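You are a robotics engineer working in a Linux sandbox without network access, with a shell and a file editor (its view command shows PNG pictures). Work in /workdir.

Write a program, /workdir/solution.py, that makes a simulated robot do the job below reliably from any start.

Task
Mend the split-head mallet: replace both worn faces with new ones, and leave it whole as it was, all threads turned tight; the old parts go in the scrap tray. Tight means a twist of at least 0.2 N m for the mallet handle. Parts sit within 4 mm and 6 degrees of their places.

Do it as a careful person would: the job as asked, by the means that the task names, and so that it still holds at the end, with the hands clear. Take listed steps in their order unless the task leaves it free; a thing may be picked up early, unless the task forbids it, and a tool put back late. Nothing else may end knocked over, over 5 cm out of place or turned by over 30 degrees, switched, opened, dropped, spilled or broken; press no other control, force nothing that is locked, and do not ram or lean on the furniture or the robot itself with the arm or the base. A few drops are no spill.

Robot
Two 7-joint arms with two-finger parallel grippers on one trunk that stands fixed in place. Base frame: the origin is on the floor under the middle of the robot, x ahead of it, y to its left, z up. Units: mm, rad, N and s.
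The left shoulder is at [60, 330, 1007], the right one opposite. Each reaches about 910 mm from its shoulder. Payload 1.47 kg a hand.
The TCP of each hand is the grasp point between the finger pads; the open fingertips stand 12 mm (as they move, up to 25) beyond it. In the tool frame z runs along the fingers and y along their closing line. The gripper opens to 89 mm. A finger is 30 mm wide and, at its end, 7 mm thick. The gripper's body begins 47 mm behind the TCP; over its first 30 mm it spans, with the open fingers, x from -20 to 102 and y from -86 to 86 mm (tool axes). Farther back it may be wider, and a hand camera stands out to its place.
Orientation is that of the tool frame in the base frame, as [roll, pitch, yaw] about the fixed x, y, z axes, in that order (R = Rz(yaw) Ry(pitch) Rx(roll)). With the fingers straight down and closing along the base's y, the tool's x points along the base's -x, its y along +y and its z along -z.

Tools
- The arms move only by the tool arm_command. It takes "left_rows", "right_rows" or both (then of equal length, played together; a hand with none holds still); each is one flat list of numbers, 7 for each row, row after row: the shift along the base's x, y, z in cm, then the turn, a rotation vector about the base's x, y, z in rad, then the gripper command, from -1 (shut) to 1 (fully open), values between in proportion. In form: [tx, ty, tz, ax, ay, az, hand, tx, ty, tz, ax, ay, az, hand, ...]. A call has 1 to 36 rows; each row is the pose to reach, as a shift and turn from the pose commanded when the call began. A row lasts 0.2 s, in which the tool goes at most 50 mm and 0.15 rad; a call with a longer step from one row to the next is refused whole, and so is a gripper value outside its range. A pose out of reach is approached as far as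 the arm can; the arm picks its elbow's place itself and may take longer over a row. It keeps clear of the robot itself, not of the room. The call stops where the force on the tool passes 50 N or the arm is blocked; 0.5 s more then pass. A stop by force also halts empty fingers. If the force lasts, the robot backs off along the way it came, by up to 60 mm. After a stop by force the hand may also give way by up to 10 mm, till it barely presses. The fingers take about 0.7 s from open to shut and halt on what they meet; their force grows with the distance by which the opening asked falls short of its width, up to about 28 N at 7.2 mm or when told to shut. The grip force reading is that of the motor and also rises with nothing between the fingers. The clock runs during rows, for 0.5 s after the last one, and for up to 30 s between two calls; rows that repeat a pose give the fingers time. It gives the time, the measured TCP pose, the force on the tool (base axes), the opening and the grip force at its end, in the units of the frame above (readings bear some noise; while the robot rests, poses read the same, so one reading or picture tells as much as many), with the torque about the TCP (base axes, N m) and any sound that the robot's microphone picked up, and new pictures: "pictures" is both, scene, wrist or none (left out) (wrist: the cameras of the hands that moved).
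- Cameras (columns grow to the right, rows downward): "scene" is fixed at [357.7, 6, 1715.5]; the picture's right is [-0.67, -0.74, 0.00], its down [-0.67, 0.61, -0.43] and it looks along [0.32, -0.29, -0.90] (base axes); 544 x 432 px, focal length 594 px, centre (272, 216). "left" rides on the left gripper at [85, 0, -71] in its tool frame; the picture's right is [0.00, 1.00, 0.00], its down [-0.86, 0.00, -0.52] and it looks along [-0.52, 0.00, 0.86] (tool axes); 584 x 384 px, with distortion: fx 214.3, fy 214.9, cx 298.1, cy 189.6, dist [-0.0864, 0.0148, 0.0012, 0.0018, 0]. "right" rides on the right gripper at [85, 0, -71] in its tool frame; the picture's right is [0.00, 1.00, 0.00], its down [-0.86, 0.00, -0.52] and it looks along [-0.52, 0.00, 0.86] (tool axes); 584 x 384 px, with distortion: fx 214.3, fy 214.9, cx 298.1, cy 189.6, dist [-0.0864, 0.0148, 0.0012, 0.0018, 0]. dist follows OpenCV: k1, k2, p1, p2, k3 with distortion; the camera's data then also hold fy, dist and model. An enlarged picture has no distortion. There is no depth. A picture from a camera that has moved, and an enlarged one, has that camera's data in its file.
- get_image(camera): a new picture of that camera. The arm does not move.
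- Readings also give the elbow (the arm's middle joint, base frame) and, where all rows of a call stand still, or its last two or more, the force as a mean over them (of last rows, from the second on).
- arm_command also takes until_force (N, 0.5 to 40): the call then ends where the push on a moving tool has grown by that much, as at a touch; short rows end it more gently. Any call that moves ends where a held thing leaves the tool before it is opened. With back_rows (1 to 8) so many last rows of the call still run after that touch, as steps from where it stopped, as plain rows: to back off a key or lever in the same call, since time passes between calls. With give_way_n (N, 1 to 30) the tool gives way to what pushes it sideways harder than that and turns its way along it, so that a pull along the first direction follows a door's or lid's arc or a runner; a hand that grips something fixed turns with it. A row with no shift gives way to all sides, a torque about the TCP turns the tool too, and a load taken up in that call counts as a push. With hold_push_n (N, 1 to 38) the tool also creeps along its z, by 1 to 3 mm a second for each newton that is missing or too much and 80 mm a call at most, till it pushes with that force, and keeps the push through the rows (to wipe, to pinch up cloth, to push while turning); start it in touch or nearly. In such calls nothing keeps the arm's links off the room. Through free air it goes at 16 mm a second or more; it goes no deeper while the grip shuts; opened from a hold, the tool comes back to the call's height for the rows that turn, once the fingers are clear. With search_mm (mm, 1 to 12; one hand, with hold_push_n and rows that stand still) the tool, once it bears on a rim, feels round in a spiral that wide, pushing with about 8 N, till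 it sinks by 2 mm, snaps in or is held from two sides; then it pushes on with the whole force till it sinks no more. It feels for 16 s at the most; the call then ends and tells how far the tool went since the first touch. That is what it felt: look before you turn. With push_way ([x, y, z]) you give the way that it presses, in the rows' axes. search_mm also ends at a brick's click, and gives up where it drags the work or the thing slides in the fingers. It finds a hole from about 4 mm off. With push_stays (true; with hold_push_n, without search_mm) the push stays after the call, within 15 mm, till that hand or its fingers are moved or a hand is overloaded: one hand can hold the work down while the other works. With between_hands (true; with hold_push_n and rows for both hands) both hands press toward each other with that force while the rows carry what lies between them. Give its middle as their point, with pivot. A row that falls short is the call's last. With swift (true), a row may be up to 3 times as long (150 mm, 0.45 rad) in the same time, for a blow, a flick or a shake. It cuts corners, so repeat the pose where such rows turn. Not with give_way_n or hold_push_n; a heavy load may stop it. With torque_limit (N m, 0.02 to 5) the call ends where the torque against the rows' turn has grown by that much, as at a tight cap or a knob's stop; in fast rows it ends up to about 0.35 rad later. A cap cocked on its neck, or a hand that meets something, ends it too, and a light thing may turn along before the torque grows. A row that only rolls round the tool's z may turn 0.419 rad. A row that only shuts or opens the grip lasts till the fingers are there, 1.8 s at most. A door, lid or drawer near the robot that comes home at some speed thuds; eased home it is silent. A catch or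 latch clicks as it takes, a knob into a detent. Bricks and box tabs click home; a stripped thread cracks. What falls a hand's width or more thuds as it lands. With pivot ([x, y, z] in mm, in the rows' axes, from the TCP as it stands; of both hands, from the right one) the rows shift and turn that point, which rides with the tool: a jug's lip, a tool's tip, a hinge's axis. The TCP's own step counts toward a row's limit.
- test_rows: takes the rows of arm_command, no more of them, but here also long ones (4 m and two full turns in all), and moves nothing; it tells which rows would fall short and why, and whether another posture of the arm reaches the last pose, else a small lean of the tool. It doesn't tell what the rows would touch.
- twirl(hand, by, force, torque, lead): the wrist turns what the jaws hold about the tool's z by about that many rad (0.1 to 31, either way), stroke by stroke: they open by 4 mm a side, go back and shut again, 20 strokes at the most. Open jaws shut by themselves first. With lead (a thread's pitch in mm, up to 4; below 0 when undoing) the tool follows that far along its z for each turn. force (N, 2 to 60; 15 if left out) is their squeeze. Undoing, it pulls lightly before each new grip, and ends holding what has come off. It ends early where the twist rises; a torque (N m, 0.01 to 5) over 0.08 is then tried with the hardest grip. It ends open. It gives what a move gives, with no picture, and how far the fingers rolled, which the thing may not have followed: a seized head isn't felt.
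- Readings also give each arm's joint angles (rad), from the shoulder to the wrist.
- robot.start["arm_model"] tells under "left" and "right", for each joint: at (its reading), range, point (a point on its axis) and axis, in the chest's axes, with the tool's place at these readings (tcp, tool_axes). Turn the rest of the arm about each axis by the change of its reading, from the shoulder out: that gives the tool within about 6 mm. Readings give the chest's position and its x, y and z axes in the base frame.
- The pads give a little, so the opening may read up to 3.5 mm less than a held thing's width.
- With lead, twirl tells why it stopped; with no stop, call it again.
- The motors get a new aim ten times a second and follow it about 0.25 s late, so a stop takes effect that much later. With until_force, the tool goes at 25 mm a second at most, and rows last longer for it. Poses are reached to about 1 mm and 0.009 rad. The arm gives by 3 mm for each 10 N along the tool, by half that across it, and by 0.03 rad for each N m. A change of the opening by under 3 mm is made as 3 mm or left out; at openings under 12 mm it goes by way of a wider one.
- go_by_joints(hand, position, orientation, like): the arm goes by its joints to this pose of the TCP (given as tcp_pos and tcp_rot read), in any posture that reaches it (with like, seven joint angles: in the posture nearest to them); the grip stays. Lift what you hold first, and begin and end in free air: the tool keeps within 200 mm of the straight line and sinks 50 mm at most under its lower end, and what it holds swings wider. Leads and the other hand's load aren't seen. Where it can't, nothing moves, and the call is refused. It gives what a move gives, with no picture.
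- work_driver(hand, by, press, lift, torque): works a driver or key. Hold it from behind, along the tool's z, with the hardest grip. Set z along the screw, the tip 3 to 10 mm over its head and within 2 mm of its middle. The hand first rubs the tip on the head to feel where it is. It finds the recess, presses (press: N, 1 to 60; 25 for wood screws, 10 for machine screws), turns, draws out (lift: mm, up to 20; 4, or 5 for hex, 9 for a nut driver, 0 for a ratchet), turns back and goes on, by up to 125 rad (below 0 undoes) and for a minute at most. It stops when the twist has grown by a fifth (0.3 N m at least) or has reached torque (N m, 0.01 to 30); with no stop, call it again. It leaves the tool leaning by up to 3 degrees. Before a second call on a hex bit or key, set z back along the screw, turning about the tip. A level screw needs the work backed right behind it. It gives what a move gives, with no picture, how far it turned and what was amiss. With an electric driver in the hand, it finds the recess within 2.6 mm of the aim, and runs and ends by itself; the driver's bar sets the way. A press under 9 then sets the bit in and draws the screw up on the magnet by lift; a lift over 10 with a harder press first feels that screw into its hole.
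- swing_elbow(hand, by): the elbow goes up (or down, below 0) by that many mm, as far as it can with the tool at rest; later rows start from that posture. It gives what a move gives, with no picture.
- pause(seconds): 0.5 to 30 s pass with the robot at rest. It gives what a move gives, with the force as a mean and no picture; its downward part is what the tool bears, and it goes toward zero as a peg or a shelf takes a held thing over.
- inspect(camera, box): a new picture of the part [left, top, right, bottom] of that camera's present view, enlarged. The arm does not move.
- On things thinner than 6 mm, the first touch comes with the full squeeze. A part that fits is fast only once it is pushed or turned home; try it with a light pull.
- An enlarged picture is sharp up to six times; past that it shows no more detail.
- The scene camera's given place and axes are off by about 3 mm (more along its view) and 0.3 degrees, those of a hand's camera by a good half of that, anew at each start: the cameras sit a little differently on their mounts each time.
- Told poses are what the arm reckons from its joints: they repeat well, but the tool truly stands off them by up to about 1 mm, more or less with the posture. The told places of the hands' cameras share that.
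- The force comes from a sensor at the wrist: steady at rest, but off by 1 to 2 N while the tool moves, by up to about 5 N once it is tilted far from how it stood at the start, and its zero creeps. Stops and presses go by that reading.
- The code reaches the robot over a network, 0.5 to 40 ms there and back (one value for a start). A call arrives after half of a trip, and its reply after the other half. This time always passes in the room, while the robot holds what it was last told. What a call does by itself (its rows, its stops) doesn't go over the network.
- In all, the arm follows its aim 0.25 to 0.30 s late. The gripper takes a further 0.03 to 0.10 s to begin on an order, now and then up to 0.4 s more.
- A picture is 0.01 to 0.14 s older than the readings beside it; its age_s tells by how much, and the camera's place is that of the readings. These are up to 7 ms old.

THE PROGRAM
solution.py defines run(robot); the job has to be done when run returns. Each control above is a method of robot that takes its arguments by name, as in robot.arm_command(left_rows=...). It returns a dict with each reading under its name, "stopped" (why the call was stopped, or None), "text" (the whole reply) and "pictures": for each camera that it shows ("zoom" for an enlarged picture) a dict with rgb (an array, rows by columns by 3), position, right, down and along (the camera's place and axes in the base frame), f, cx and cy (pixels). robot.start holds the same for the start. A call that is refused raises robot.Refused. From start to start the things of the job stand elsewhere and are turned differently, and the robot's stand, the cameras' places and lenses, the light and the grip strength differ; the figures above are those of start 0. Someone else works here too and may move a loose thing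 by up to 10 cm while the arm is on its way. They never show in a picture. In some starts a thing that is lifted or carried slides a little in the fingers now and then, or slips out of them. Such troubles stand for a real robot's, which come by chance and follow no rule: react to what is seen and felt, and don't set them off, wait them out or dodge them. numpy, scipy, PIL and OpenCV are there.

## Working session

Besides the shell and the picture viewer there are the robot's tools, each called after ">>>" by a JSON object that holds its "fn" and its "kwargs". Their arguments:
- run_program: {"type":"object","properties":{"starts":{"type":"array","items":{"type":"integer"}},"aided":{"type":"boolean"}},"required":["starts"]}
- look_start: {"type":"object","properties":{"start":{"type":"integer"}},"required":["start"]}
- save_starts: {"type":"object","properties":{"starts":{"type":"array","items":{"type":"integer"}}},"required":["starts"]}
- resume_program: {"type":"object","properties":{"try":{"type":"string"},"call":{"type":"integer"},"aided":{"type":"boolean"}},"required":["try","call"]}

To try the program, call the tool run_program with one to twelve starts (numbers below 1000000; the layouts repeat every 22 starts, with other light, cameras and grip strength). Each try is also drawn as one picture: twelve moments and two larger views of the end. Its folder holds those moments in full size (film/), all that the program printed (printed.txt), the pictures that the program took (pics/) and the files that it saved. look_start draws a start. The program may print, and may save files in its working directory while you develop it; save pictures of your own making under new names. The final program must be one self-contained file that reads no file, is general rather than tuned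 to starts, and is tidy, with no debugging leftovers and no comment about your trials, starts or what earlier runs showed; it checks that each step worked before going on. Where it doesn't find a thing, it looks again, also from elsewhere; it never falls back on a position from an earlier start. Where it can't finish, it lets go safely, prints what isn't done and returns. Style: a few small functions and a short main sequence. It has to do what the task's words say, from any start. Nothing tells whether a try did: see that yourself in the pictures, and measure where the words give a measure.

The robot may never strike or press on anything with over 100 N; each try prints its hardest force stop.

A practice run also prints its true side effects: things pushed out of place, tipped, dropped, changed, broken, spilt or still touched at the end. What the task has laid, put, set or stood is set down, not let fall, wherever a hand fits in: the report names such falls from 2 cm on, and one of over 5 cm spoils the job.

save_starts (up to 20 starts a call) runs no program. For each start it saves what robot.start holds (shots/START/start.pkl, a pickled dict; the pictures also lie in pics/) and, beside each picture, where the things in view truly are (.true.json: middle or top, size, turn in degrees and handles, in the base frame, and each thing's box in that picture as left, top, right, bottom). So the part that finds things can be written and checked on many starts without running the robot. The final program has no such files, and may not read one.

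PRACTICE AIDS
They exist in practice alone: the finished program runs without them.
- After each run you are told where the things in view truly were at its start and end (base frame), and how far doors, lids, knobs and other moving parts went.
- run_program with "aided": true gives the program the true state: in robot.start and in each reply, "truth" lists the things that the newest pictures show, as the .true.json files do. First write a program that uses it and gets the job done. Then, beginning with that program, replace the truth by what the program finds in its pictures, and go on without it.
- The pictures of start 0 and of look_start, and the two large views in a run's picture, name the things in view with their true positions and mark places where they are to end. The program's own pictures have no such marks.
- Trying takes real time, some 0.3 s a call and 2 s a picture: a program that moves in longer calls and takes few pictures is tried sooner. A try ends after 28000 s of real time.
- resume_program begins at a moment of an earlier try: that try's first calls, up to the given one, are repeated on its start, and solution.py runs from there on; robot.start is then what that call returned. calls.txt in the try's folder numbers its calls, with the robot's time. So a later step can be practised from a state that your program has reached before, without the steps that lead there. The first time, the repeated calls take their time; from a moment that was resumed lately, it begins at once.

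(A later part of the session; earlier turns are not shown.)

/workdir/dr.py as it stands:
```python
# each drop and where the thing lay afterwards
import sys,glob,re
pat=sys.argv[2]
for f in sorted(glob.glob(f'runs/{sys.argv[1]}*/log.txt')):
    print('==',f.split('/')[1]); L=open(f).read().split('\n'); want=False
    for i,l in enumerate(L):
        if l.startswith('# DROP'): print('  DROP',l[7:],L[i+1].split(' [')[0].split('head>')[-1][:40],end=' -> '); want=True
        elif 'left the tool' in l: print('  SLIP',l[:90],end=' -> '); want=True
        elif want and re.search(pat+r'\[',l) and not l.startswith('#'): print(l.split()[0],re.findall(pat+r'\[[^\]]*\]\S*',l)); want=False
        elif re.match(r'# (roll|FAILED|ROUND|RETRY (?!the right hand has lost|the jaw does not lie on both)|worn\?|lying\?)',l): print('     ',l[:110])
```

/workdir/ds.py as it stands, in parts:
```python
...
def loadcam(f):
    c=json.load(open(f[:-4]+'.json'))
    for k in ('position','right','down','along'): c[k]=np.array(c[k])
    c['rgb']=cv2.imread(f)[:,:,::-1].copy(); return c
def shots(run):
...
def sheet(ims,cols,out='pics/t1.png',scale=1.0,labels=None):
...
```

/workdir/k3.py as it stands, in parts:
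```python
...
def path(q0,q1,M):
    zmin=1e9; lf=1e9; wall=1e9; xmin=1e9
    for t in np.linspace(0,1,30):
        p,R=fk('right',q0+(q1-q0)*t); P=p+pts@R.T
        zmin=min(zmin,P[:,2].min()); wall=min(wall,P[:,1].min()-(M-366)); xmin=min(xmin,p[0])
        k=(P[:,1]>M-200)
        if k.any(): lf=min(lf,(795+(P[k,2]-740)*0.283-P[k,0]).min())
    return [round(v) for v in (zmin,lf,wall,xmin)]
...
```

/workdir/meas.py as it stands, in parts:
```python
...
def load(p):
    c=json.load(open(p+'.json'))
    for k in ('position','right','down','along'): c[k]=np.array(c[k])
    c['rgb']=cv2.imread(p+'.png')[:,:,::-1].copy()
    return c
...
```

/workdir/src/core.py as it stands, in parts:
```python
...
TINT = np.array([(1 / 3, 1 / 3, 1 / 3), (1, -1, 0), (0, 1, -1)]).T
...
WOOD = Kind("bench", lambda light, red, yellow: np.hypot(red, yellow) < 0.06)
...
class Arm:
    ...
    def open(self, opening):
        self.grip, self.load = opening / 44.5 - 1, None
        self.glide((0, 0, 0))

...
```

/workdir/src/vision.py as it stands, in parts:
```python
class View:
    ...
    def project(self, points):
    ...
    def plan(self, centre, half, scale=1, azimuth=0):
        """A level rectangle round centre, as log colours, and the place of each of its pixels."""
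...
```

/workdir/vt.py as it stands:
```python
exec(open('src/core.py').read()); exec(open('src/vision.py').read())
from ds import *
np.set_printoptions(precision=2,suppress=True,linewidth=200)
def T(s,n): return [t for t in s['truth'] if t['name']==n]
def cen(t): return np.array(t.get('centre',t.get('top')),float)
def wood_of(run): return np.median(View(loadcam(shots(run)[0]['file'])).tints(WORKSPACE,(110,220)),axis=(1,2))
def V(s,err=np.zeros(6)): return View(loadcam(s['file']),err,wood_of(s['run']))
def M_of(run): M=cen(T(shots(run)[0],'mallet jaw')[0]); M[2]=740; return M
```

```bash
cd /workdir; python dr.py 027 "face" | uniq | cut -c1-200
```

```text
== 027_start109
  DROP 5 9 [ 704.6  -175.22  840.53] scrap_faces>take_worn_face>take_from_cro -> 81 ['face[702, -149, 757]/-103/0', 'face[705, -266, 776]/-179/90']
  DROP 2 3 [ 657.92 -248.55  892.43] scrap_faces>find>look_down>travel>move>_ -> 98 ['face[656, -230, 791]/139/99']
      # worn? [-54.   5.  26.] [-62.88  17.79  19.  ] 0.26 5
      # worn? [-1.01 86.   26.  ] [ 2.18 78.86 19.  ] 0.26 55
      # worn? [-117.     23.99   26.  ] [-117.45   30.82   19.  ] 0.29 0
      # worn? [29.99 96.   26.  ] [30.69 82.85 19.  ] 0.23 0
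      # worn? [-119.    -31.01   26.  ] [-118.04  -46.09   19.  ] 0.33 5
      # worn? [-4.01 84.   26.  ] [ 2.06 79.2  19.  ] 0.26 55
      # worn? [-46.  -6.  26.] [-40.24 -16.88  19.  ] 0.34 0
      # worn? [ 35.99 106.    26.  ] [ 38.29 118.01  19.  ] 0.11 95
      # worn? [-2.01 90.   26.  ] [ 1.49 79.98 19.  ] 0.26 60
      # worn? [-117.    -44.01   26.  ] [-118.06  -46.7    19.  ] 0.33 5
      # worn? [-118.     16.99   26.  ] [-117.54   30.45   19.  ] 0.29 0
      # worn? [-50.  29.  26.] [-41.02  28.31  19.  ] 0.31 None
      # worn? [-53.  -3.  26.] [-63.11 -14.91  19.  ] 0.24 175
      # RETRY a worn face is not to be seen
      # worn? [-1. 86. 26.] [ 2.14 78.93 19.  ] 0.27 55
      # worn? [-53.   5.  26.] [-62.81  17.34  19.  ] 0.26 5
      # worn? [-118.   24.   26.] [-117.45   30.99   19.  ] 0.29 0
      # worn? [-130.   -6.   26.] [-119.09  -14.87   19.  ] 0.17 90
      # worn? [32. 95. 26.] [30.62 82.56 19.  ] 0.23 0
      # worn? [-1. 82. 26.] [ 2.16 79.12 19.  ] 0.26 55
      # worn? [-55. -15.  26.] [-39.65 -17.4   19.  ] 0.41 90
      # worn? [ 1. 88. 26.] [ 0.88 80.37 19.  ] 0.26 60
      # worn? [-117.   14.   26.] [-117.34   29.68   19.  ] 0.28 0
      # worn? [-118.  -44.   26.] [-117.99  -47.02   19.  ] 0.32 5
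      # worn? [-50.  29.  26.] [-40.89  28.61  19.  ] 0.31 None
      # worn? [-54.  -3.  26.] [-63.03 -15.07  19.  ] 0.23 175
      # worn? [33. 85. 26.] [17.83 80.51 19.  ] 0.27 95
      # RETRY a worn face is not to be seen
      # worn? [ 1. 86. 26.] [ 0.92 80.19 19.  ] 0.27 60
      # worn? [-53.   6.  26.] [-62.83  17.68  19.  ] 0.27 5
      # worn? [-117.   24.   26.] [-117.69   30.8    19.  ] 0.3 0
      # worn? [-2. 82. 26.] [ 2.21 79.24 19.  ] 0.26 55
      # worn? [-55. -15.  26.] [-40.   -16.29  19.  ] 0.39 90
      # worn? [ 37. 108.  26.] [ 38.73 118.31  19.  ] 0.11 95
      # worn? [ 0. 89. 26.] [ 1.22 79.73 19.  ] 0.26 60
      # worn? [-120.  -45.   26.] [-117.95  -46.98   19.  ] 0.32 5
      # worn? [-117.   14.   26.] [-117.08   29.88   19.  ] 0.28 0
      # worn? [-51.  29.  26.] [-40.36  17.7   19.  ] 0.31 90
      # worn? [-53.  -3.  26.] [-63.06 -15.09  19.  ] 0.22 175
      # RETRY a worn face is not to be seen
      # worn? [-3. 84. 26.] [ 1.95 79.33 19.  ] 0.26 55
      # worn? [-53.   6.  26.] [-62.85  17.81  19.  ] 0.26 5
      # worn? [-118.   24.   26.] [-117.75   30.52   19.  ] 0.29 0
      # worn? [32. 95. 26.] [30.74 82.63 19.  ] 0.23 0
      # worn? [-117.   -8.   26.] [-118.29  -14.82   19.  ] 0.18 90
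      # worn? [-3. 83. 26.] [ 2.32 79.33 19.  ] 0.26 55
      # worn? [-54. -15.  26.] [-39.72 -17.53  19.  ] 0.4 90
      # worn? [-119.   13.   26.] [-119.   29.   19.] 0.21 0
      # worn? [-120.  -46.   26.] [-118.16  -47.41   19.  ] 0.32 5
      # worn? [ 1. 89. 26.] [ 1.39 79.81 19.  ] 0.26 60
      # worn? [-51.  28.  26.] [-40.99  28.91  19.  ] 0.3 None
      # worn? [-53.  -4.  26.] [-63.06 -15.11  19.  ] 0.24 175
      # RETRY a worn face is not to be seen
      # worn? [-2. 85. 26.] [ 1.99 79.56 19.  ] 0.26 55
      # worn? [-53.   5.  26.] [-63.33  16.85  19.  ] 0.27 0
      # worn? [-116.     12.01   26.  ] [-117.82    7.47   19.  ] 0.16 90
      # worn? [-2. 83. 26.] [ 2.07 79.22 19.  ] 0.26 55
      # worn? [-55. -16.  26.] [-39.8  -17.57  19.  ] 0.41 90
      # worn? [-119.    -44.99   26.  ] [-118.01  -46.56   19.  ] 0.32 5
      # worn? [-117.     15.01   26.  ] [-117.57   30.36   19.  ] 0.29 0
      # worn? [-2. 90. 26.] [ 2.24 78.87 19.  ] 0.26 55
      # worn? [-49.  28.  26.] [-40.44  17.61  19.  ] 0.31 90
      # worn? [32. 86. 26.] [17.59 79.68 19.  ] 0.28 95
      # worn? [-53.  -4.  26.] [-63.31 -15.43  19.  ] 0.23 175
      # RETRY a worn face is not to be seen
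      # FAILED a worn face is not to be seen
== 027_start110
  DROP 3 9 [ 674.48 -138.44  881.26] scrap_faces>find>look_down>travel>move>_ -> 81 ['face[617, -136, 759]/62/90']
  DROP 2 3 [ 658.27 -247.29  893.28] scrap_faces>find>look_down>travel>move>_ -> 98 ['face[772, -87, 759]/2/90']
      # worn? [ 66.9  137.05  26.  ] [ 76.09 141.61  19.  ] 0.29 None
      # worn? [-98.07 100.93  26.  ] [-86.8   92.57  19.  ] 0.53 60
      # worn? [ 65.85 152.06  26.  ] [ 73.75 141.19  19.  ] 0.31 90
      # worn? [-107.03   25.9    26.  ] [-116.71   30.6    19.  ] 0.29 0
      # worn? [ 42.9  100.04  26.  ] [ 55.22 110.01  19.  ] 0.1 95
      # worn? [-57.32 329.94  26.  ] [-46.09 324.81  19.  ] 0.3 90
      # worn? [ 65.86 145.06  26.  ] [ 76.   141.24  19.  ] 0.3 None
      # worn? [ 27.9  101.03  26.  ] [-10.56  62.49  19.  ] 0.0 None
      # worn? [-116.96  -45.11   26.  ] [-117.76  -47.7    19.  ] 0.33 5
      # worn? [-118.02   17.88   26.  ] [-117.43   30.05   19.  ] 0.29 0
      # worn? [ 67.85 155.07  26.  ] [ 73.72 140.94  19.  ] 0.31 90
      # worn? [ 139.22 -220.86   26.  ] [ 147.55 -207.66   19.  ] 0.09 90
      # worn? [37.91 91.04 26.  ] [34.6  80.53 19.  ] 0.09 90
      # RETRY a worn face is not to be seen
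      # worn? [ 66.84 138.08  26.  ] [ 75.89 141.64  19.  ] 0.29 None
      # worn? [ 41.89 100.05  26.  ] [ 55.15 108.84  19.  ] 0.1 170
      # worn? [-116.05   39.87   26.  ] [-117.45   31.03   19.  ] 0.3 0
      # worn? [-117.01    7.87   26.  ] [-117.69    7.16   19.  ] 0.15 90
      # worn? [-61.37 327.93  26.  ] [-46.29 324.83  19.  ] 0.29 90
      # worn? [ 65.84 144.07  26.  ] [ 75.69 141.46  19.  ] 0.3 None
      # worn? [ 32.88 107.04  26.  ] [ 24.36 120.53  19.  ] 0.05 0
      # worn? [-70.38 338.92  26.  ] [-69.49 326.83  19.  ] 0.22 80
      # worn? [-118.02   16.87   26.  ] [-117.18   30.21   19.  ] 0.28 0
      # worn? [-116.95  -44.13   26.  ] [-117.75  -47.36   19.  ] 0.33 5
      # worn? [ 67.82 155.08  26.  ] [ 73.7 140.9  19. ] 0.31 90
      # worn? [39.9  92.05 26.  ] [34.67 80.76 19.  ] 0.1 90
      # worn? [-11.37 325.99  26.  ] [-12.29 335.02  19.  ] 0.27 45
      # RETRY a worn face is not to be seen
      # worn? [ 66.81 151.08  26.  ] [ 75.98 141.07  19.  ] 0.31 None
      # worn? [35.88 98.05 26.  ] [33.88 82.46 19.  ] 0.05 100
      # worn? [-117.03   23.85   26.  ] [-117.27   30.62   19.  ] 0.3 0
      # worn? [-63.4  317.92  26.  ] [-49.66 324.67  19.  ] 0.24 85
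      # worn? [29.92 63.04 26.  ] [32.96 47.54 19.  ] 0.25 None
      # worn? [ 67.82 144.09  26.  ] [ 75.79 141.56  19.  ] 0.3 None
      # worn? [ 37.86 115.05  26.  ] [ 34.12 130.18  19.  ] 0.28 20
      # worn? [-65.43 339.92  26.  ] [-69.21 326.7   19.  ] 0.21 80
      # worn? [-116.02   13.85   26.  ] [-117.14   29.41   19.  ] 0.28 0
      # worn? [ 65.8  158.08  26.  ] [ 75.1  170.69  19.  ] 0.27 80
      # worn? [-120.94  -48.15   26.  ] [-117.58  -47.31   19.  ] 0.32 5
      # worn? [39.88 96.05 26.  ] [34.69 81.04 19.  ] 0.11 90
      # RETRY a worn face is not to be seen
      # worn? [ 66.8  150.09  26.  ] [ 73.88 141.23  19.  ] 0.3 90
      # worn? [-117.01    8.85   26.  ] [-118.25   -6.24   19.  ] 0.15 90
      # worn? [32.87 96.04 26.  ] [34.27 80.79 19.  ] 0.11 90
      # worn? [-60.43 327.92  26.  ] [-46.4  330.25  19.  ] 0.29 0
      # worn? [-116.05   40.85   26.  ] [-117.66   31.34   19.  ] 0.29 0
      # worn? [ 66.81 144.09  26.  ] [ 75.53 141.6   19.  ] 0.3 None
      # worn? [ 31.86 107.04  26.  ] [ 24.34 121.03  19.  ] 0.08 0
      # worn? [ 65.8  156.09  26.  ] [ 71.92 141.41  19.  ] 0.27 90
      # worn? [-117.94  -45.15   26.  ] [-117.57  -47.32   19.  ] 0.33 5
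      # worn? [-116.02   15.85   26.  ] [-117.26   30.13   19.  ] 0.29 0
      # worn? [-58.42 324.92  26.  ] [-46.49 330.24  19.  ] 0.29 0
      # worn? [36.88 94.05 26.  ] [34.45 80.59 19.  ] 0.1 90
      # RETRY a worn face is not to be seen
      # worn? [ 65.81 138.09  26.  ] [ 75.44 141.86  19.  ] 0.29 None
      # worn? [-117.05   36.84   26.  ] [-117.3    30.94   19.  ] 0.29 0
      # worn? [-64.45 324.91  26.  ] [-49.46 324.76  19.  ] 0.25 85
      # worn? [-115.94  -41.16   26.  ] [-117.99  -46.1    19.  ] 0.33 0
      # worn? [ 41.86 105.06  26.  ] [ 55.87 110.37  19.  ] 0.12 0
      # worn? [ 65.8  145.09  26.  ] [ 75.97 141.57  19.  ] 0.3 None
      # worn? [ 40.84 117.06  26.  ] [ 33.67 130.72  19.  ] 0.27 15
      # worn? [-117.02   16.84   26.  ] [-117.35   30.43   19.  ] 0.3 0
      # worn? [-117.94  -45.16   26.  ] [-118.04  -47.35   19.  ] 0.32 5
      # worn? [ 66.79 153.09  26.  ] [ 75.82 141.18  19.  ] 0.3 None
      # worn? [43.87 97.06 26.  ] [43.89 81.06 19.  ] 0.08 90
      # worn? [35.92 55.05 26.  ] [32.73 46.39 19.  ] 0.28 None
      # RETRY a worn face is not to be seen
      # FAILED a worn face is not to be seen
== 027_start111
  DROP 8 9 [ 704.99 -236.24  869.51] scrap_faces>take_worn_face>take_from_cro -> 101 ['face[798, -465, 759]/103/90']
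      # worn? [  89.53 -277.83   26.  ] [  97.71 -286.82   19.  ] 0.35 10
      # worn? [-118.06   28.78   26.  ] [-118.4    31.46   19.  ] 0.25 0
      # worn? [-117.94  -31.22   26.  ] [-117.96  -46.3    19.  ] 0.29 5
      # worn? [-60.63 330.89  26.  ] [-46.12 330.56  19.  ] 0.35 0
      # worn? [  89.53 -275.83   26.  ] [  97.81 -286.89   19.  ] 0.34 10
      # worn? [-117.08   39.78   26.  ] [-116.49   55.05   19.  ] 0.24 170
      # worn? [-59.65 338.89  26.  ] [-46.36 330.37  19.  ] 0.34 0
      # worn? [-119.01    5.77   26.  ] [-118.02   14.33   19.  ] 0.2 90
      # worn? [ 122.65 -340.77   26.  ] [ 125.64 -336.45   19.  ] 0.27 90
      # worn? [  85.53 -278.84   26.  ] [  97.85 -286.94   19.  ] 0.34 10
      # worn? [-117.04   19.78   26.  ] [-118.37   31.28   19.  ] 0.27 0
      # worn? [-116.92  -43.22   26.  ] [-117.96  -45.87   19.  ] 0.28 5
      # worn? [-58.63 329.89  26.  ] [-46.  330.4  19. ] 0.35 0
      # worn? [-163.33 -350.31   26.  ] [-168.03 -335.98   19.  ] 0.4 90
      # RETRY a worn face is not to be seen
      # worn? [-118.05   28.79   26.  ] [-118.49   31.47   19.  ] 0.26 0
      # worn? [-117.95  -30.21   26.  ] [-118.18  -45.6    19.  ] 0.28 5
      # worn? [  88.49 -274.84   26.  ] [  97.71 -286.74   19.  ] 0.34 10
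      # worn? [-57.6 338.9  26. ] [-46.01 330.29  19.  ] 0.34 0
      # worn? [  88.48 -272.84   26.  ] [  97.43 -285.98   19.  ] 0.31 10
      # worn? [-116.07   38.79   26.  ] [-117.71   37.36   19.  ] 0.24 0
      # worn? [-119.97  -18.21   26.  ] [-118.99  -31.61   19.  ] 0.23 90
      # worn? [-61.6  337.89  26.  ] [-47.54 330.58  19.  ] 0.3 5
      # worn? [  85.5  -280.85   26.  ] [  97.72 -286.7    19.  ] 0.35 10
      # worn? [-118.04   19.79   26.  ] [-118.28   31.1    19.  ] 0.26 0
      # worn? [-116.92  -43.21   26.  ] [-117.99  -45.89   19.  ] 0.29 5
      # worn? [-60.58 328.89  26.  ] [-46.16 330.55  19.  ] 0.34 0
      # worn? [-184.92  -44.33   26.  ] [-198.57  -45.36   19.  ] 0.13 90
      # RETRY a worn face is not to be seen
      # worn? [-118.05   29.8    26.  ] [-118.15   31.61   19.  ] 0.26 0
      # worn? [  88.48 -279.85   26.  ] [  98.06 -286.82   19.  ] 0.35 10
      # worn? [-116.95  -32.2    26.  ] [-117.78  -46.82   19.  ] 0.29 5
      # worn? [-60.56 330.9   26.  ] [-46.29 330.51  19.  ] 0.34 0
      # worn? [-127.     -1.22   26.  ] [-118.61    6.72   19.  ] 0.2 90
      # worn? [  90.47 -277.85   26.  ] [  97.84 -286.87   19.  ] 0.35 10
      # worn? [-117.06   33.8    26.  ] [-118.21   31.85   19.  ] 0.25 90
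      # worn? [-119.97  -20.2    26.  ] [-119.27  -31.85   19.  ] 0.22 90
      # worn? [-60.57 335.9   26.  ] [-46.29 330.62  19.  ] 0.34 0
      # worn? [  86.47 -277.85   26.  ] [  98.01 -286.87   19.  ] 0.34 10
      # worn? [-117.92  -44.2    26.  ] [-118.2   -46.15   19.  ] 0.3 5
      # worn? [-119.04   21.8    26.  ] [-118.46   31.17   19.  ] 0.27 0
      # worn? [-59.56 328.9   26.  ] [-46.39 330.42  19.  ] 0.34 0
      # worn? [-118.98  -12.2    26.  ] [-118.48  -13.32   19.  ] 0.19 90
      # RETRY a worn face is not to be seen
      # worn? [-118.05   28.8    26.  ] [-118.39   31.6    19.  ] 0.25 0
      # worn? [  87.47 -279.85   26.  ] [  97.98 -286.81   19.  ] 0.35 10
      # worn? [-116.94  -33.2    26.  ] [-118.17  -46.62   19.  ] 0.29 5
      # worn? [-59.56 329.9   26.  ] [-46.18 330.61  19.  ] 0.35 0
      # worn? [  88.46 -273.85   26.  ] [  97.72 -286.5    19.  ] 0.33 10
      # worn? [-117.06   37.8    26.  ] [-118.27   31.69   19.  ] 0.24 90
      # worn? [-118.01    3.8    26.  ] [-118.02   14.56   19.  ] 0.2 90
      # worn? [-60.57 337.9   26.  ] [-46.41 331.05  19.  ] 0.33 0
      # worn? [ -3.59 349.99  26.  ] [ 10.92 344.95  19.  ] 0.31 None
      # worn? [  85.47 -278.86   26.  ] [  97.88 -286.94   19.  ] 0.34 10
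      # worn? [-117.04   20.8    26.  ] [-118.27   31.18   19.  ] 0.27 0
      # worn? [-117.93  -43.2    26.  ] [-118.06  -46.39   19.  ] 0.29 5
      # worn? [-60.55 328.9   26.  ] [-46.   330.59  19.  ] 0.34 0
      # worn? [-164.41 -349.28   26.  ] [-168.26 -336.61   19.  ] 0.4 90
      # RETRY a worn face is not to be seen
      # worn? [  89.45 -279.86   26.  ] [  97.92 -287.     19.  ] 0.35 10
      # worn? [-117.06   33.81   26.  ] [-118.2    31.66   19.  ] 0.26 0
      # worn? [-117.95  -31.19   26.  ] [-118.16  -46.36   19.  ] 0.29 5
      # worn? [-60.54 329.9   26.  ] [-46.32 330.48  19.  ] 0.34 0
      # worn? [-127.     -0.21   26.  ] [-118.69    6.92   19.  ] 0.2 90
      # worn? [  90.45 -276.85   26.  ] [  97.9  -286.93   19.  ] 0.35 10
      # worn? [-116.06   39.81   26.  ] [-117.76   37.62   19.  ] 0.24 0
      # worn? [-58.55 338.91  26.  ] [-45.88 330.5   19.  ] 0.34 0
      # worn? [-118.01    7.81   26.  ] [-118.13    7.35   19.  ] 0.2 90
      # worn? [  86.45 -278.86   26.  ] [  98.   -286.95   19.  ] 0.35 10
      # worn? [-118.03   20.81   26.  ] [-117.96   31.06   19.  ] 0.27 0
      # worn? [-117.93  -44.19   26.  ] [-118.05  -45.99   19.  ] 0.29 5
      # worn? [-58.54 329.91  26.  ] [-46.2  330.81  19.  ] 0.34 0
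      # worn? [-118.98  -11.19   26.  ] [-118.01    3.46   19.  ] 0.19 90
      # RETRY a worn face is not to be seen
      # worn? [-117.05   33.82   26.  ] [-118.28   31.89   19.  ] 0.25 90
      # worn? [-117.95  -31.18   26.  ] [-117.85  -46.34   19.  ] 0.29 5
      # worn? [  87.43 -276.86   26.  ] [  97.75 -287.23   19.  ] 0.34 10
      # worn? [-55.53 339.91  26.  ] [-45.75 330.46  19.  ] 0.35 0
      # worn? [-126.     2.8   26. ] [-118.25   14.41   19.  ] 0.2 90
      # worn? [  89.42 -273.86   26.  ] [  97.56 -287.03   19.  ] 0.35 10
      # worn? [-116.06   41.82   26.  ] [-117.6    37.41   19.  ] 0.24 0
      # worn? [-118.97  -20.18   26.  ] [-118.75  -31.67   19.  ] 0.22 90
      # worn? [-60.54 349.91  26.  ] [-46.11 348.31  19.  ] 0.25 0
< truncated lines 227-435 >
... -122.45   19.  ] 0.38 None
      # worn? [-89.06  69.93  26.  ] [-84.97  54.74  19.  ] 0.21 5
      # worn? [ 34.92 101.03  26.  ] [ 43.86 110.99  19.  ] 0.09 90
      # worn? [-117.01   11.91   26.  ] [-116.63   15.81   19.  ] 0.15 95
      # worn? [ 66.92 104.05  26.  ] [65.41 89.09 19.  ] 0.21 90
      # worn? [-119.04   43.9    26.  ] [-116.01   59.1    19.  ] 0.34 170
      # worn? [  -8.9  -119.01   26.  ] [  -2.48 -122.01   19.  ] 0.39 None
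      # worn? [-87.06  73.93  26.  ] [-80.51  70.22  19.  ] 0.19 35
      # worn? [ 34.91 108.03  26.  ] [ 43.64 111.06  19.  ] 0.09 90
      # worn? [-116.03   41.91   26.  ] [-116.09   57.12   19.  ] 0.32 170
      # worn? [-58.27 337.95  26.  ] [-47.15 330.48  19.  ] 0.32 0
      # worn? [24.94 71.02 26.  ] [22.42 55.68 19.  ] 0.18 175
      # worn? [ -10.91 -114.01   26.  ] [  -1.38 -120.78   19.  ] 0.38 45
      # worn? [-89.06  69.93  26.  ] [-85.26  54.7   19.  ] 0.21 5
      # worn? [-117.02   18.91   26.  ] [-118.69   30.93   19.  ] 0.24 0
      # worn? [-116.97  -43.09   26.  ] [-117.88  -46.41   19.  ] 0.32 5
      # worn? [35.93 83.03 26.  ] [20.44 79.52 19.  ] 0.1 0
      # worn? [-56.27 328.95  26.  ] [-46.72 330.41  19.  ] 0.33 0
      # RETRY a worn face is not to be seen
      # worn? [ -10.88 -115.01   26.  ] [  -1.44 -121.07   19.  ] 0.38 45
      # worn? [-89.07  69.91  26.  ] [-85.08  54.8   19.  ] 0.21 5
      # worn? [32.9  93.03 26.  ] [34.05 80.18 19.  ] 0.11 90
      # worn? [-117.03   26.88   26.  ] [-118.43   31.3    19.  ] 0.24 0
      # worn? [-55.35 339.94  26.  ] [-46.67 330.64  19.  ] 0.31 0
      # worn? [  -8.88 -118.01   26.  ] [  -1.72 -120.53   19.  ] 0.38 45
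      # worn? [-86.08  73.91  26.  ] [-80.34  70.1   19.  ] 0.2 35
      # worn? [ 28.89 102.03  26.  ] [ 43.39 108.14  19.  ] 0.08 90
      # worn? [-115.04   41.88   26.  ] [-116.47   56.97   19.  ] 0.32 170
      # worn? [-58.35 338.94  26.  ] [-47.07 330.64  19.  ] 0.32 0
      # worn? [ -10.88 -114.01   26.  ] [  -1.39 -120.67   19.  ] 0.38 45
      # worn? [-89.07  70.91  26.  ] [-80.29  70.33  19.  ] 0.2 35
      # worn? [-115.96  -43.12   26.  ] [-117.95  -46.58   19.  ] 0.32 5
      # worn? [31.91 84.03 26.  ] [18.73 79.54 19.  ] 0.14 0
      # worn? [-118.02   18.88   26.  ] [-118.58   31.23   19.  ] 0.25 0
      # RETRY a worn face is not to be seen
      # worn? [  -9.87 -114.01   26.  ] [  -1.69 -120.92   19.  ] 0.38 45
      # worn? [-89.08  69.9   26.  ] [-85.21  54.68  19.  ] 0.2 5
      # worn? [31.89 96.04 26.  ] [33.7  80.54 19.  ] 0.1 90
      # worn? [-117.03   29.87   26.  ] [-117.61   45.05   19.  ] 0.29 0
      # worn? [23.93 65.03 26.  ] [29.17 50.71 19.  ] 0.23 125
      # worn? [-58.38 329.93  26.  ] [-46.89 330.57  19.  ] 0.33 0
      # worn? [  -8.86 -119.01   26.  ] [  -2.36 -121.91   19.  ] 0.39 None
      # worn? [ 31.88 105.04  26.  ] [ 43.87 112.04  19.  ] 0.09 90
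      # worn? [-87.08  72.9   26.  ] [-80.32  70.15  19.  ] 0.2 35
      # worn? [-114.05   40.87   26.  ] [-116.43   55.77   19.  ] 0.32 170
      # worn? [-59.39 335.93  26.  ] [-46.98 330.64  19.  ] 0.32 0
      # worn? [ -10.87 -114.01   26.  ] [  -1.34 -120.67   19.  ] 0.38 45
      # worn? [-89.08  71.9   26.  ] [-80.27  70.23  19.  ] 0.2 35
      # worn? [34.9  86.04 26.  ] [43.47 74.57 19.  ] 0.1 0
      # worn? [-118.95  -46.14   26.  ] [-118.03  -46.43   19.  ] 0.32 5
      # worn? [-117.02   18.87   26.  ] [-118.47   30.79   19.  ] 0.25 0
      # worn? [ 143.24 -212.84   26.  ] [ 140.34 -220.02   19.  ] 0.09 90
      # RETRY a worn face is not to be seen
      # worn? [  -9.86 -115.01   26.  ] [  -2.37 -122.18   19.  ] 0.38 None
      # worn? [-90.08  70.89  26.  ] [-80.26  70.39  19.  ] 0.19 35
      # worn? [33.88 98.04 26.  ] [ 43.85 109.66  19.  ] 0.09 90
      # worn? [-117.04   33.86   26.  ] [-117.7    48.39   19.  ] 0.3 175
      # worn? [-126.      2.85   26.  ] [-116.75   14.4    19.  ] 0.15 90
      # worn? [-59.39 329.93  26.  ] [-46.94 330.78  19.  ] 0.32 0
      # worn? [  -8.86 -120.01   26.  ] [  -2.91 -121.88   19.  ] 0.38 None
      # worn? [ 34.87 107.04  26.  ] [ 44.04 111.21  19.  ] 0.08 90
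      # worn? [-87.09  73.9   26.  ] [-80.25  70.34  19.  ] 0.19 35
      # worn? [-116.05   39.86   26.  ] [-116.49   55.14   19.  ] 0.32 170
      # worn? [-57.4  338.93  26.  ] [-46.6  330.96  19.  ] 0.32 0
      # worn? [24.91 76.03 26.  ] [35.06 64.35 19.  ] 0.12 95
      # worn? [ -10.87 -114.01   26.  ] [  -2.64 -122.21   19.  ] 0.38 None
      # worn? [-90.08  70.89  26.  ] [-80.36  70.45  19.  ] 0.19 35
      # worn? [33.9  85.04 26.  ] [19.13 79.56 19.  ] 0.12 0
      # worn? [-117.95  -45.14   26.  ] [-117.78  -46.42   19.  ] 0.32 5
      # worn? [-117.02   18.86   26.  ] [-118.46   30.97   19.  ] 0.25 0
      # worn? [ 142.25 -214.83   26.  ] [ 140.32 -219.94   19.  ] 0.08 90
      # RETRY a worn face is not to be seen
      # FAILED a worn face is not to be seen
== 027_start115
  DROP 8 9 [704.55 -74.3  869.27] scrap_faces>take_worn_face>take_from_cro -> 81 ['face[696, -50, 763]/-47/24']
      # worn? [-4.99 90.   26.  ] [-9.25 84.   19.  ] 0.25 None
      # worn? [-117.     10.01   26.  ] [-117.86    9.28   19.  ] 0.17 85
      # worn? [30.01 94.   26.  ] [18.64 83.   19.  ] 0.24 90
      # worn? [-116.     42.01   26.  ] [-117.64   31.21   19.  ] 0.29 0
      # worn? [-165.99  124.01   26.  ] [-160.29  130.88   19.  ] 0.1 90
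      # worn? [-8.99 79.   26.  ] [-8.75 85.26 19.  ] 0.31 None
      # worn? [ 40.01 109.    26.  ] [ 38.43 116.68  19.  ] 0.11 95
      # worn? [-113.     42.01   26.  ] [-117.31   31.23   19.  ] 0.29 0
      # worn? [-6.99 92.   26.  ] [-3.36 76.81 19.  ] 0.23 25
      # worn? [-117.    -45.99   26.  ] [-117.68  -47.62   19.  ] 0.32 5
      # worn? [-117.     15.01   26.  ] [-117.66   30.09   19.  ] 0.29 0
      # worn? [-165.01  -90.99   26.  ] [-154.91 -102.63   19.  ] 0.09 90
      # worn? [42.01 94.   26.  ] [30.5  82.96 19.  ] 0.12 175
      # RETRY a worn face is not to be seen
      # worn? [-3.99 90.   26.  ] [-9.53 84.12 19.  ] 0.26 None
      # worn? [42.01 99.   26.  ] [ 44.38 114.39  19.  ] 0.1 90
      # worn? [-117.     30.01   26.  ] [-117.43   30.99   19.  ] 0.29 0
      # worn? [-122.01  -47.99   26.  ] [-118.11  -46.84   19.  ] 0.3 5
      # worn? [-121.98  163.01   26.  ] [-111.41  160.81   19.  ] 0.18 130
      # worn? [-6.99 86.   26.  ] [-8.99 84.5  19.  ] 0.29 None
      # worn? [ 32.01 106.    26.  ] [ 37.63 116.81  19.  ] 0.11 95
      # worn? [-108.     39.01   26.  ] [-117.16   30.92   19.  ] 0.29 0
      # worn? [-9.99 92.   26.  ] [-9.11 84.15 19.  ] 0.24 None
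      # worn? [-119.01  -44.99   26.  ] [-117.82  -46.91   19.  ] 0.32 5
      # worn? [-118.     17.01   26.  ] [-117.6   30.3   19. ] 0.28 0
      # worn? [30.01 87.   26.  ] [19.39 76.46 19.  ] 0.27 105
      # worn? [-185.01  -93.98   26.  ] [-198.87  -95.76   19.  ] 0.12 85
      # RETRY a worn face is not to be seen
      # worn? [-5.98 89.   26.  ] [-3.29 76.09 19.  ] 0.24 20
      # worn? [-115.99   24.03   26.  ] [-117.44   30.53   19.  ] 0.3 0
      # worn? [40.02 86.99 26.  ] [28.71 82.49 19.  ] 0.19 0
      # worn? [-117.01  -39.97   26.  ] [-118.    -46.76   19.  ] 0.32 5
      # worn? [-164.98  111.04   26.  ] [-166.82   96.93   19.  ] 0.14 90
      # worn? [-9.98 79.   26.  ] [-8.88 85.   19.  ] 0.3 None
      # worn? [ 37.02 105.99  26.  ] [ 44.13 117.1   19.  ] 0.1 90
      # worn? [-105.99   38.02   26.  ] [-116.99   31.17   19.  ] 0.29 0
      # worn? [-9.98 93.   26.  ] [-8.98 84.   19.  ] 0.22 None
      # worn? [-117.     17.03   26.  ] [-117.66   30.41   19.  ] 0.29 0
      # worn? [-117.01  -43.97   26.  ] [-117.9   -47.04   19.  ] 0.32 5
      # worn? [37.02 85.99 26.  ] [22.22 82.5  19.  ] 0.24 0
      # worn? [-164.02  -91.96   26.  ] [-154.5  -104.51   19.  ] 0.09 85
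      # RETRY a worn face is not to be seen
      # worn? [-4.97 89.   26.  ] [-9.29 84.   19.  ] 0.26 None
      # worn? [-116.99   24.04   26.  ] [-117.61   30.9    19.  ] 0.29 0
      # worn? [-164.96  111.05   26.  ] [-166.77   97.04   19.  ] 0.14 90
      # worn? [38.03 96.99 26.  ] [29.53 83.49 19.  ] 0.12 90
      # worn? [-10.97  79.    26.  ] [-8.69 85.   19.  ] 0.3 None
      # worn? [ 36.03 105.99  26.  ] [ 38.1  116.77  19.  ] 0.11 95
      # worn? [-184.96  130.06   26.  ] [-193.97  130.87   19.  ] 0.11 95
      # worn? [-5.97 93.   26.  ] [-3.58 77.57 19.  ] 0.21 25
      # worn? [-116.99   17.04   26.  ] [-117.73   30.42   19.  ] 0.29 0
      # worn? [-117.01  -44.96   26.  ] [-118.01  -46.62   19.  ] 0.31 5
      # worn? [39.03 84.99 26.  ] [23.53 82.34 19.  ] 0.23 0
      # worn? [-163.03  -91.95   26.  ] [-154.96 -105.32   19.  ] 0.1 90
      # RETRY a worn face is not to be seen
      # worn? [-4.96 90.   26.  ] [-9.35 84.   19.  ] 0.25 None
      # worn? [-116.99   23.05   26.  ] [-118.02   30.59   19.  ] 0.29 0
      # worn? [ 37.04 101.98  26.  ] [ 38.35 115.69  19.  ] 0.1 95
      # worn? [-165.95  119.07   26.  ] [-166.96  103.87   19.  ] 0.11 90
      # worn? [-117.02  -38.95   26.  ] [-117.82  -46.56   19.  ] 0.32 5
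      # worn? [-7.97 84.   26.  ] [-9.14 84.73 19.  ] 0.28 None
      # worn? [-9.96 92.   26.  ] [-8.73 84.   19.  ] 0.2 None
      # worn? [-118.02  -44.95   26.  ] [-117.93  -46.95   19.  ] 0.32 5
      # worn? [-116.99   14.05   26.  ] [-117.58   29.65   19.  ] 0.28 0
      # worn? [-164.04  -89.93   26.  ] [-154.97 -102.56   19.  ] 0.09 90
      # worn? [32.03 83.99 26.  ] [21.4  72.43 19.  ] 0.28 None
      # RETRY a worn face is not to be seen
      # worn? [-5.96 90.   26.  ] [-8.96 84.42 19.  ] 0.24 None
      # worn? [-116.99   24.06   26.  ] [-117.53   30.53   19.  ] 0.29 0
      # worn? [-165.94  123.08   26.  ] [-160.18  123.61   19.  ] 0.1 90
      # worn? [34.04 92.98 26.  ] [22.99 82.69 19.  ] 0.23 0
      # worn? [-121.02  -44.94   26.  ] [-118.06  -46.91   19.  ] 0.31 5
      # worn? [-6.96 87.   26.  ] [-9.19 84.5  19.  ] 0.27 None
      # worn? [-108.98   41.05   26.  ] [-117.21   31.2    19.  ] 0.29 0
      # worn? [ 32.05 105.98  26.  ] [ 38.09 116.57  19.  ] 0.11 95
      # worn? [-9.96 93.   26.  ] [-8.8 84.  19. ] 0.22 None
      # worn? [-116.99   16.06   26.  ] [-117.56   30.41   19.  ] 0.29 0
      # worn? [-118.02  -42.94   26.  ] [-118.02  -47.04   19.  ] 0.32 5
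      # worn? [37.04 90.98 26.  ] [23.63 82.49 19.  ] 0.22 0
      # worn? [-163.04  -84.92   26.  ] [-154.57  -97.     19.  ] 0.07 90
      # RETRY a worn face is not to be seen
      # FAILED a worn face is not to be seen
== 027_start119
  DROP 7 9 [ 705.93 -175.51  859.67] scrap_faces>take_worn_face>take_from_cro ->   DROP 8 9 [ 705.91 -175.49  869.23] scrap_faces>take_worn_face>take_from_cro -> 96 ['face[672, -112, 759]/1/90']
  DROP 5 9 [ 706.3  -285.48  840.32] scrap_faces>take_worn_face>take_from_cro -> 112 ['face[698, -340, 759]/170/90']
      # worn? [-37.59 120.13  26.  ] [-28.05 116.04  19.  ] 0.32 None
      # worn? [ -9.34 -99.97  26.  ] [  -6.62 -111.48   19.  ] 0.45 170
      # worn? [-36.6  121.12  26.  ] [-27.97 115.89  19.  ] 0.32 None
      # worn? [-117.92   23.39   26.  ] [-117.37   30.96   19.  ] 0.29 0
      # worn? [-119.1  -29.6   26. ] [-118.72  -45.08   19.  ] 0.31 5
      # worn? [-164.62  113.55   26.  ] [-166.17   98.41   19.  ] 0.13 90
      # worn? [-63.91 327.21  26.  ] [-48.8  324.86  19.  ] 0.23 85
      # worn? [-35.61 118.12  26.  ] [-27.9  116.06  19.  ] 0.32 None
      # worn? [-117.9    30.39   26.  ] [-117.34   31.23   19.  ] 0.3 0
      # worn? [-122.06  -17.59   26.  ] [-119.63  -31.06   19.  ] 0.17 90
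      # worn? [-63.9  330.21  26.  ] [-49.18 325.07  19.  ] 0.24 175
      # worn? [-184.44  169.61   26.  ] [-197.2   160.38   19.  ] 0.13 55
      # worn? [-36.58 126.12  26.  ] [-28.13 115.51  19.  ] 0.32 None
      # worn? [-119.15  -44.6    26.  ] [-117.83  -48.56   19.  ] 0.32 10
      # worn? [-115.95   14.39   26.  ] [-117.1    29.91   19.  ] 0.28 0
      # worn? [-166.11  -32.45   26.  ] [-161.62  -36.07   19.  ] 0.12 90
      # worn? [-165.31  -93.45   26.  ] [-155.99 -105.78   19.  ] 0.1 90
      # RETRY a worn face is not to be seen
      # worn? [-35.6  121.12  26.  ] [-28.07 115.61  19.  ] 0.33 None
      # worn? [-116.92   23.39   26.  ] [-117.66   30.66   19.  ] 0.3 0
      # worn? [-120.1  -28.6   26. ] [-118.75  -44.55   19.  ] 0.28 5
      # worn? [-36.61 119.12  26.  ] [-28.04 115.95  19.  ] 0.31 None
      # worn? [-115.9    30.38   26.  ] [-117.33   31.25   19.  ] 0.3 0
      # worn? [-121.03   -8.6    26.  ] [-117.47    6.45   19.  ] 0.18 90
      # worn? [-35.58 126.12  26.  ] [-38.   141.51  19.  ] 0.31 55
      # worn? [-117.94   18.39   26.  ] [-117.39   30.88   19.  ] 0.3 0
      # worn? [-119.15  -44.61   26.  ] [-118.08  -48.21   19.  ] 0.32 10
      # worn? [-163.3   -91.46   26.  ] [-155.12 -104.3    19.  ] 0.1 90
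      # worn? [-163.98    7.54   26.  ] [-160.89   22.35   19.  ] 0.21 90
      # RETRY a worn face is not to be seen
      # worn? [-35.61 121.11  26.  ] [-27.88 115.7   19.  ] 0.31 None
      # worn? [-117.93   23.38   26.  ] [-117.3    30.82   19.  ] 0.3 0
      # worn? [-119.09  -26.62   26.  ] [-119.52  -31.14   19.  ] 0.19 90
      # worn? [-177.93   22.57   26.  ] [-161.93   22.52   19.  ] 0.2 90
      # worn? [36.31 95.88 26.  ] [ 25.31 104.98  19.  ] 0.09 90
      # worn? [-36.62 118.12  26.  ] [-28.11 116.13  19.  ] 0.32 None
      # worn? [-116.91   29.37   26.  ] [-117.57   30.85   19.  ] 0.3 0
      # worn? [-119.04  -12.62   26.  ] [-117.29    2.6    19.  ] 0.16 90
      # worn? [-36.6  126.12  26.  ] [-27.94 115.33  19.  ] 0.32 None
      # worn? [-115.95   16.37   26.  ] [-117.16   30.67   19.  ] 0.3 0
      # worn? [-117.15  -45.62   26.  ] [-116.52  -52.63   19.  ] 0.33 15
      # worn? [-163.99    3.53   26.  ] [-160.7    18.58   19.  ] 0.2 90
      # worn? [-164.3   -92.47   26.  ] [-155.29 -105.1    19.  ] 0.1 90
      # RETRY a worn face is not to be seen
      # worn? [-35.6  121.12  26.  ] [-28.   115.69  19.  ] 0.31 None
      # worn? [-117.92   23.39   26.  ] [-117.07   31.     19.  ] 0.3 0
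      # worn? [-119.09  -28.61   26.  ] [-118.49  -44.18   19.  ] 0.26 5
      # worn? [-178.93   21.59   26.  ] [-167.91   28.52   19.  ] 0.1 90
      # worn? [-37.61 119.12  26.  ] [-27.91 116.04  19.  ] 0.32 None
      # worn? [-115.9    30.38   26.  ] [-117.08   31.11   19.  ] 0.3 0
      # worn? [-121.06  -17.6    26.  ] [-119.6   -30.93   19.  ] 0.18 90
      # worn? [-64.92 329.22  26.  ] [-49.71 325.78  19.  ] 0.23 0
      # worn? [-36.58 127.12  26.  ] [-28.09 115.41  19.  ] 0.32 None
      # worn? [-117.94   17.39   26.  ] [-117.19   30.55   19.  ] 0.3 0
      # worn? [-163.      1.54   26.  ] [-160.42   14.02   19.  ] 0.19 90
      # worn? [-119.15  -44.61   26.  ] [-117.6   -50.43   19.  ] 0.33 10
      # worn? [-165.1   -31.46   26.  ] [-161.55  -37.62   19.  ] 0.12 90
      # RETRY a worn face is not to be seen
      # FAILED a worn face is not to be seen
```

```bash
cd /workdir && sed -i 's/|worn\\?|lying\\?)/)/' dr.py && cat > wd.py <<'E'
from vt import *
import pickle
def loose(s,M):
    tr=T(s,'scrap tray')
    return [t for t in T(s,'worn face') if cen(t)[2]>700 and not (abs(cen(t)[0]-M[0])<5 and abs(abs(cen(t)[1]-M[1])-35)<5 and cen(t)[2]>770)]
def data(runs):
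    C,W=[],[]
    for r in runs:
        M=M_of(r); seen=set()
        for s in shots(r):
            if 'take_worn_face' not in s['by'] or 'find_stud' in s['by']: continue
            L=loose(s,M); s['M']=M; s['loose']=L
            k=(s['by'][-12:],tuple(np.round(s['pos']/15)),tuple(tuple(cen(t)) for t in L))
            if k in seen: continue
            seen.add(k); (W if 'lookout' in s['by'] else C).append(s)
    return C,W
RUNS=[os.path.basename(d) for d in sorted(glob.glob('runs/027_*'))]
if __name__=='__main__':
    C,W=data(RUNS); print(len(C),len(W)); pickle.dump((C,W),open('pics/wd.pkl','wb'))
    ims=[];lab=[];seen=set()
    for s in C:
        v=V(s); c=v.origin+v.axes[2]*(759-v.origin[2])/v.axes[2][2]
        for t in s['loose']:
            if np.linalg.norm((cen(t)-c)[:2])<25 and (s['run'],tuple(cen(t))) not in seen:
                seen.add((s['run'],tuple(cen(t)))); ims.append(v.picture['rgb']); lab.append(f"{s['run'][9:]} {s['n']} t{t['tilt']}")
    sheet(ims,4,scale=0.5,labels=lab); print(len(ims))
    sheet([loadcam(s['file'])['rgb'] for s in (W[0],W[4],W[9],W[14])],2,'pics/t2.png')
E
python wd.py
```

```text
134 29
5
```

View /workdir/pics/t1.png

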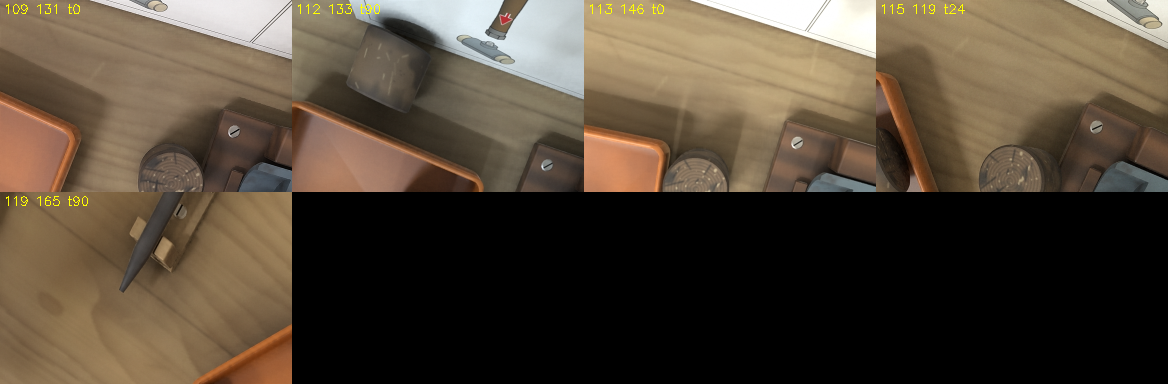

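View /workdir/pics/t2.png

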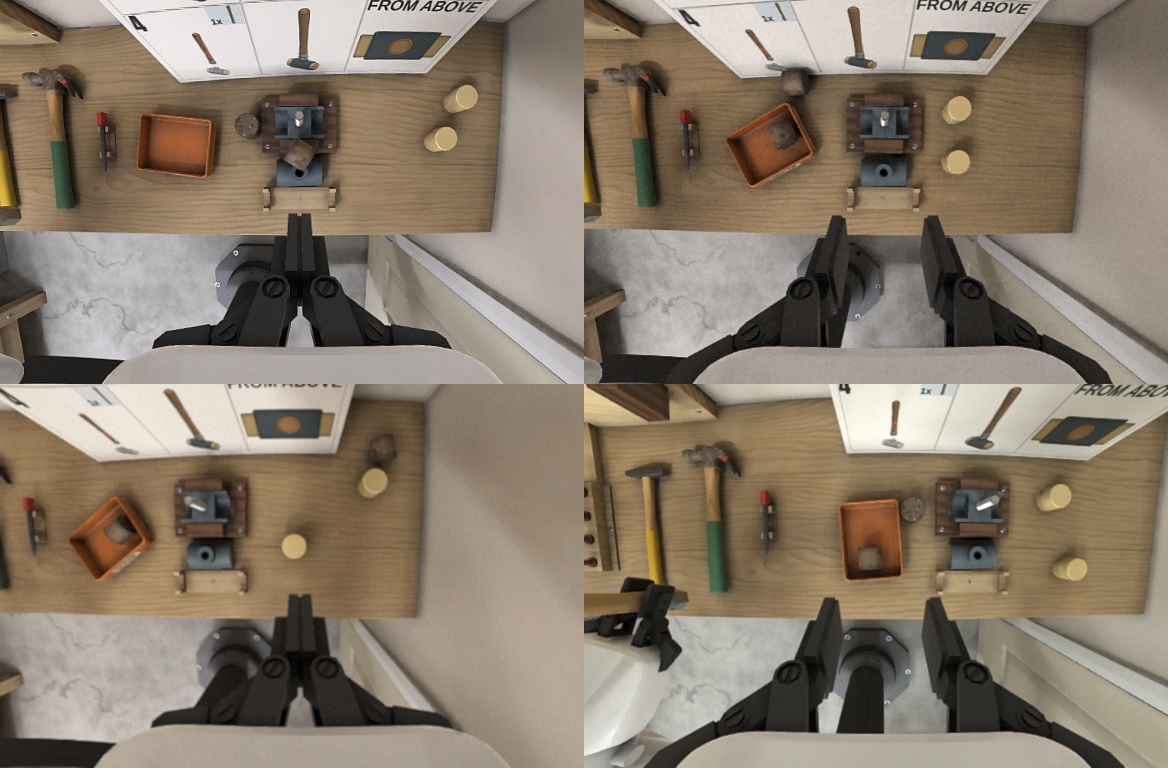

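```bash
cd /workdir && cat > wd2.py <<'E'
from wd import *
C,W=pickle.load(open('pics/wd.pkl','rb'))
P=[];seen=set()
for s in C:
    v=V(s)
    for t in s['loose']:
        if np.linalg.norm(v.project(cen(t))-(292,192))<75 and (s['run'],tuple(cen(t))) not in seen:
            seen.add((s['run'],tuple(cen(t)))); P.append((s,t))
if __name__=='__main__':
  ims=[];lab=[]
  for s,t in P:
    v=V(s); im,_=v.plan(cen(t),(45,45),2); tn=cv2.GaussianBlur(im,(0,0),2)@TINT-v.wood
    l,r,y=np.moveaxis(tn,-1,0); rr=np.hypot(*np.mgrid[-90:91,-90:91])/2; core=rr<15; wd=WOOD.colour(l,r,y)
    l=l-np.median(l[wd])
    print(s['run'][9:],t['tilt'],*[np.percentile(a[core],(10,50,90)) for a in (l,r,y)])
    ims+=[np.exp(im).clip(0,255),(128+l*150).clip(0,255),(128+r*600).clip(0,255),(128+y*500).clip(0,255)]; lab+=[f"{s['run'][9:]} t{t['tilt']}",'l','r','y']
  sheet(ims,8,labels=lab,scale=0.8)
E
python wd2.py
```

```text
109 99 [-0.31  0.01  0.28] [-0.04  0.    0.03] [-0.15 -0.08 -0.02]
109 0 [-0.38 -0.25 -0.2 ] [-0.05 -0.01  0.  ] [-0.14 -0.1  -0.08]
110 90 [-0.28  0.03  0.28] [-0.03 -0.01  0.  ] [-0.12 -0.09 -0.07]
110 90 [-0.34 -0.17 -0.07] [-0.01  0.01  0.03] [-0.09 -0.06 -0.04]
111 90 [-0.35 -0.17 -0.07] [-0.01  0.01  0.03] [-0.12 -0.07 -0.04]
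112 90 [-0.01  0.12  0.18] [-0.01  0.    0.02] [-0.1  -0.08 -0.06]
113 0 [-0.1   0.01  0.05] [-0.05 -0.02 -0.01] [-0.15 -0.11 -0.1 ]
114 180 [-0.5  -0.35 -0.29] [-0.04 -0.01  0.01] [-0.13 -0.08 -0.07]
114 90 [-0.51 -0.27 -0.08] [-0.05 -0.01  0.03] [-0.16 -0.09 -0.03]
115 24 [-0.36 -0.17 -0.11] [-0.05 -0.02 -0.  ] [-0.15 -0.11 -0.1 ]
119 90 [-0.38 -0.21 -0.03] [-0.03 -0.01  0.03] [-0.17 -0.1  -0.04]
119 90 [-0.4  -0.19 -0.05] [-0.03 -0.01  0.03] [-0.16 -0.09 -0.04]
```

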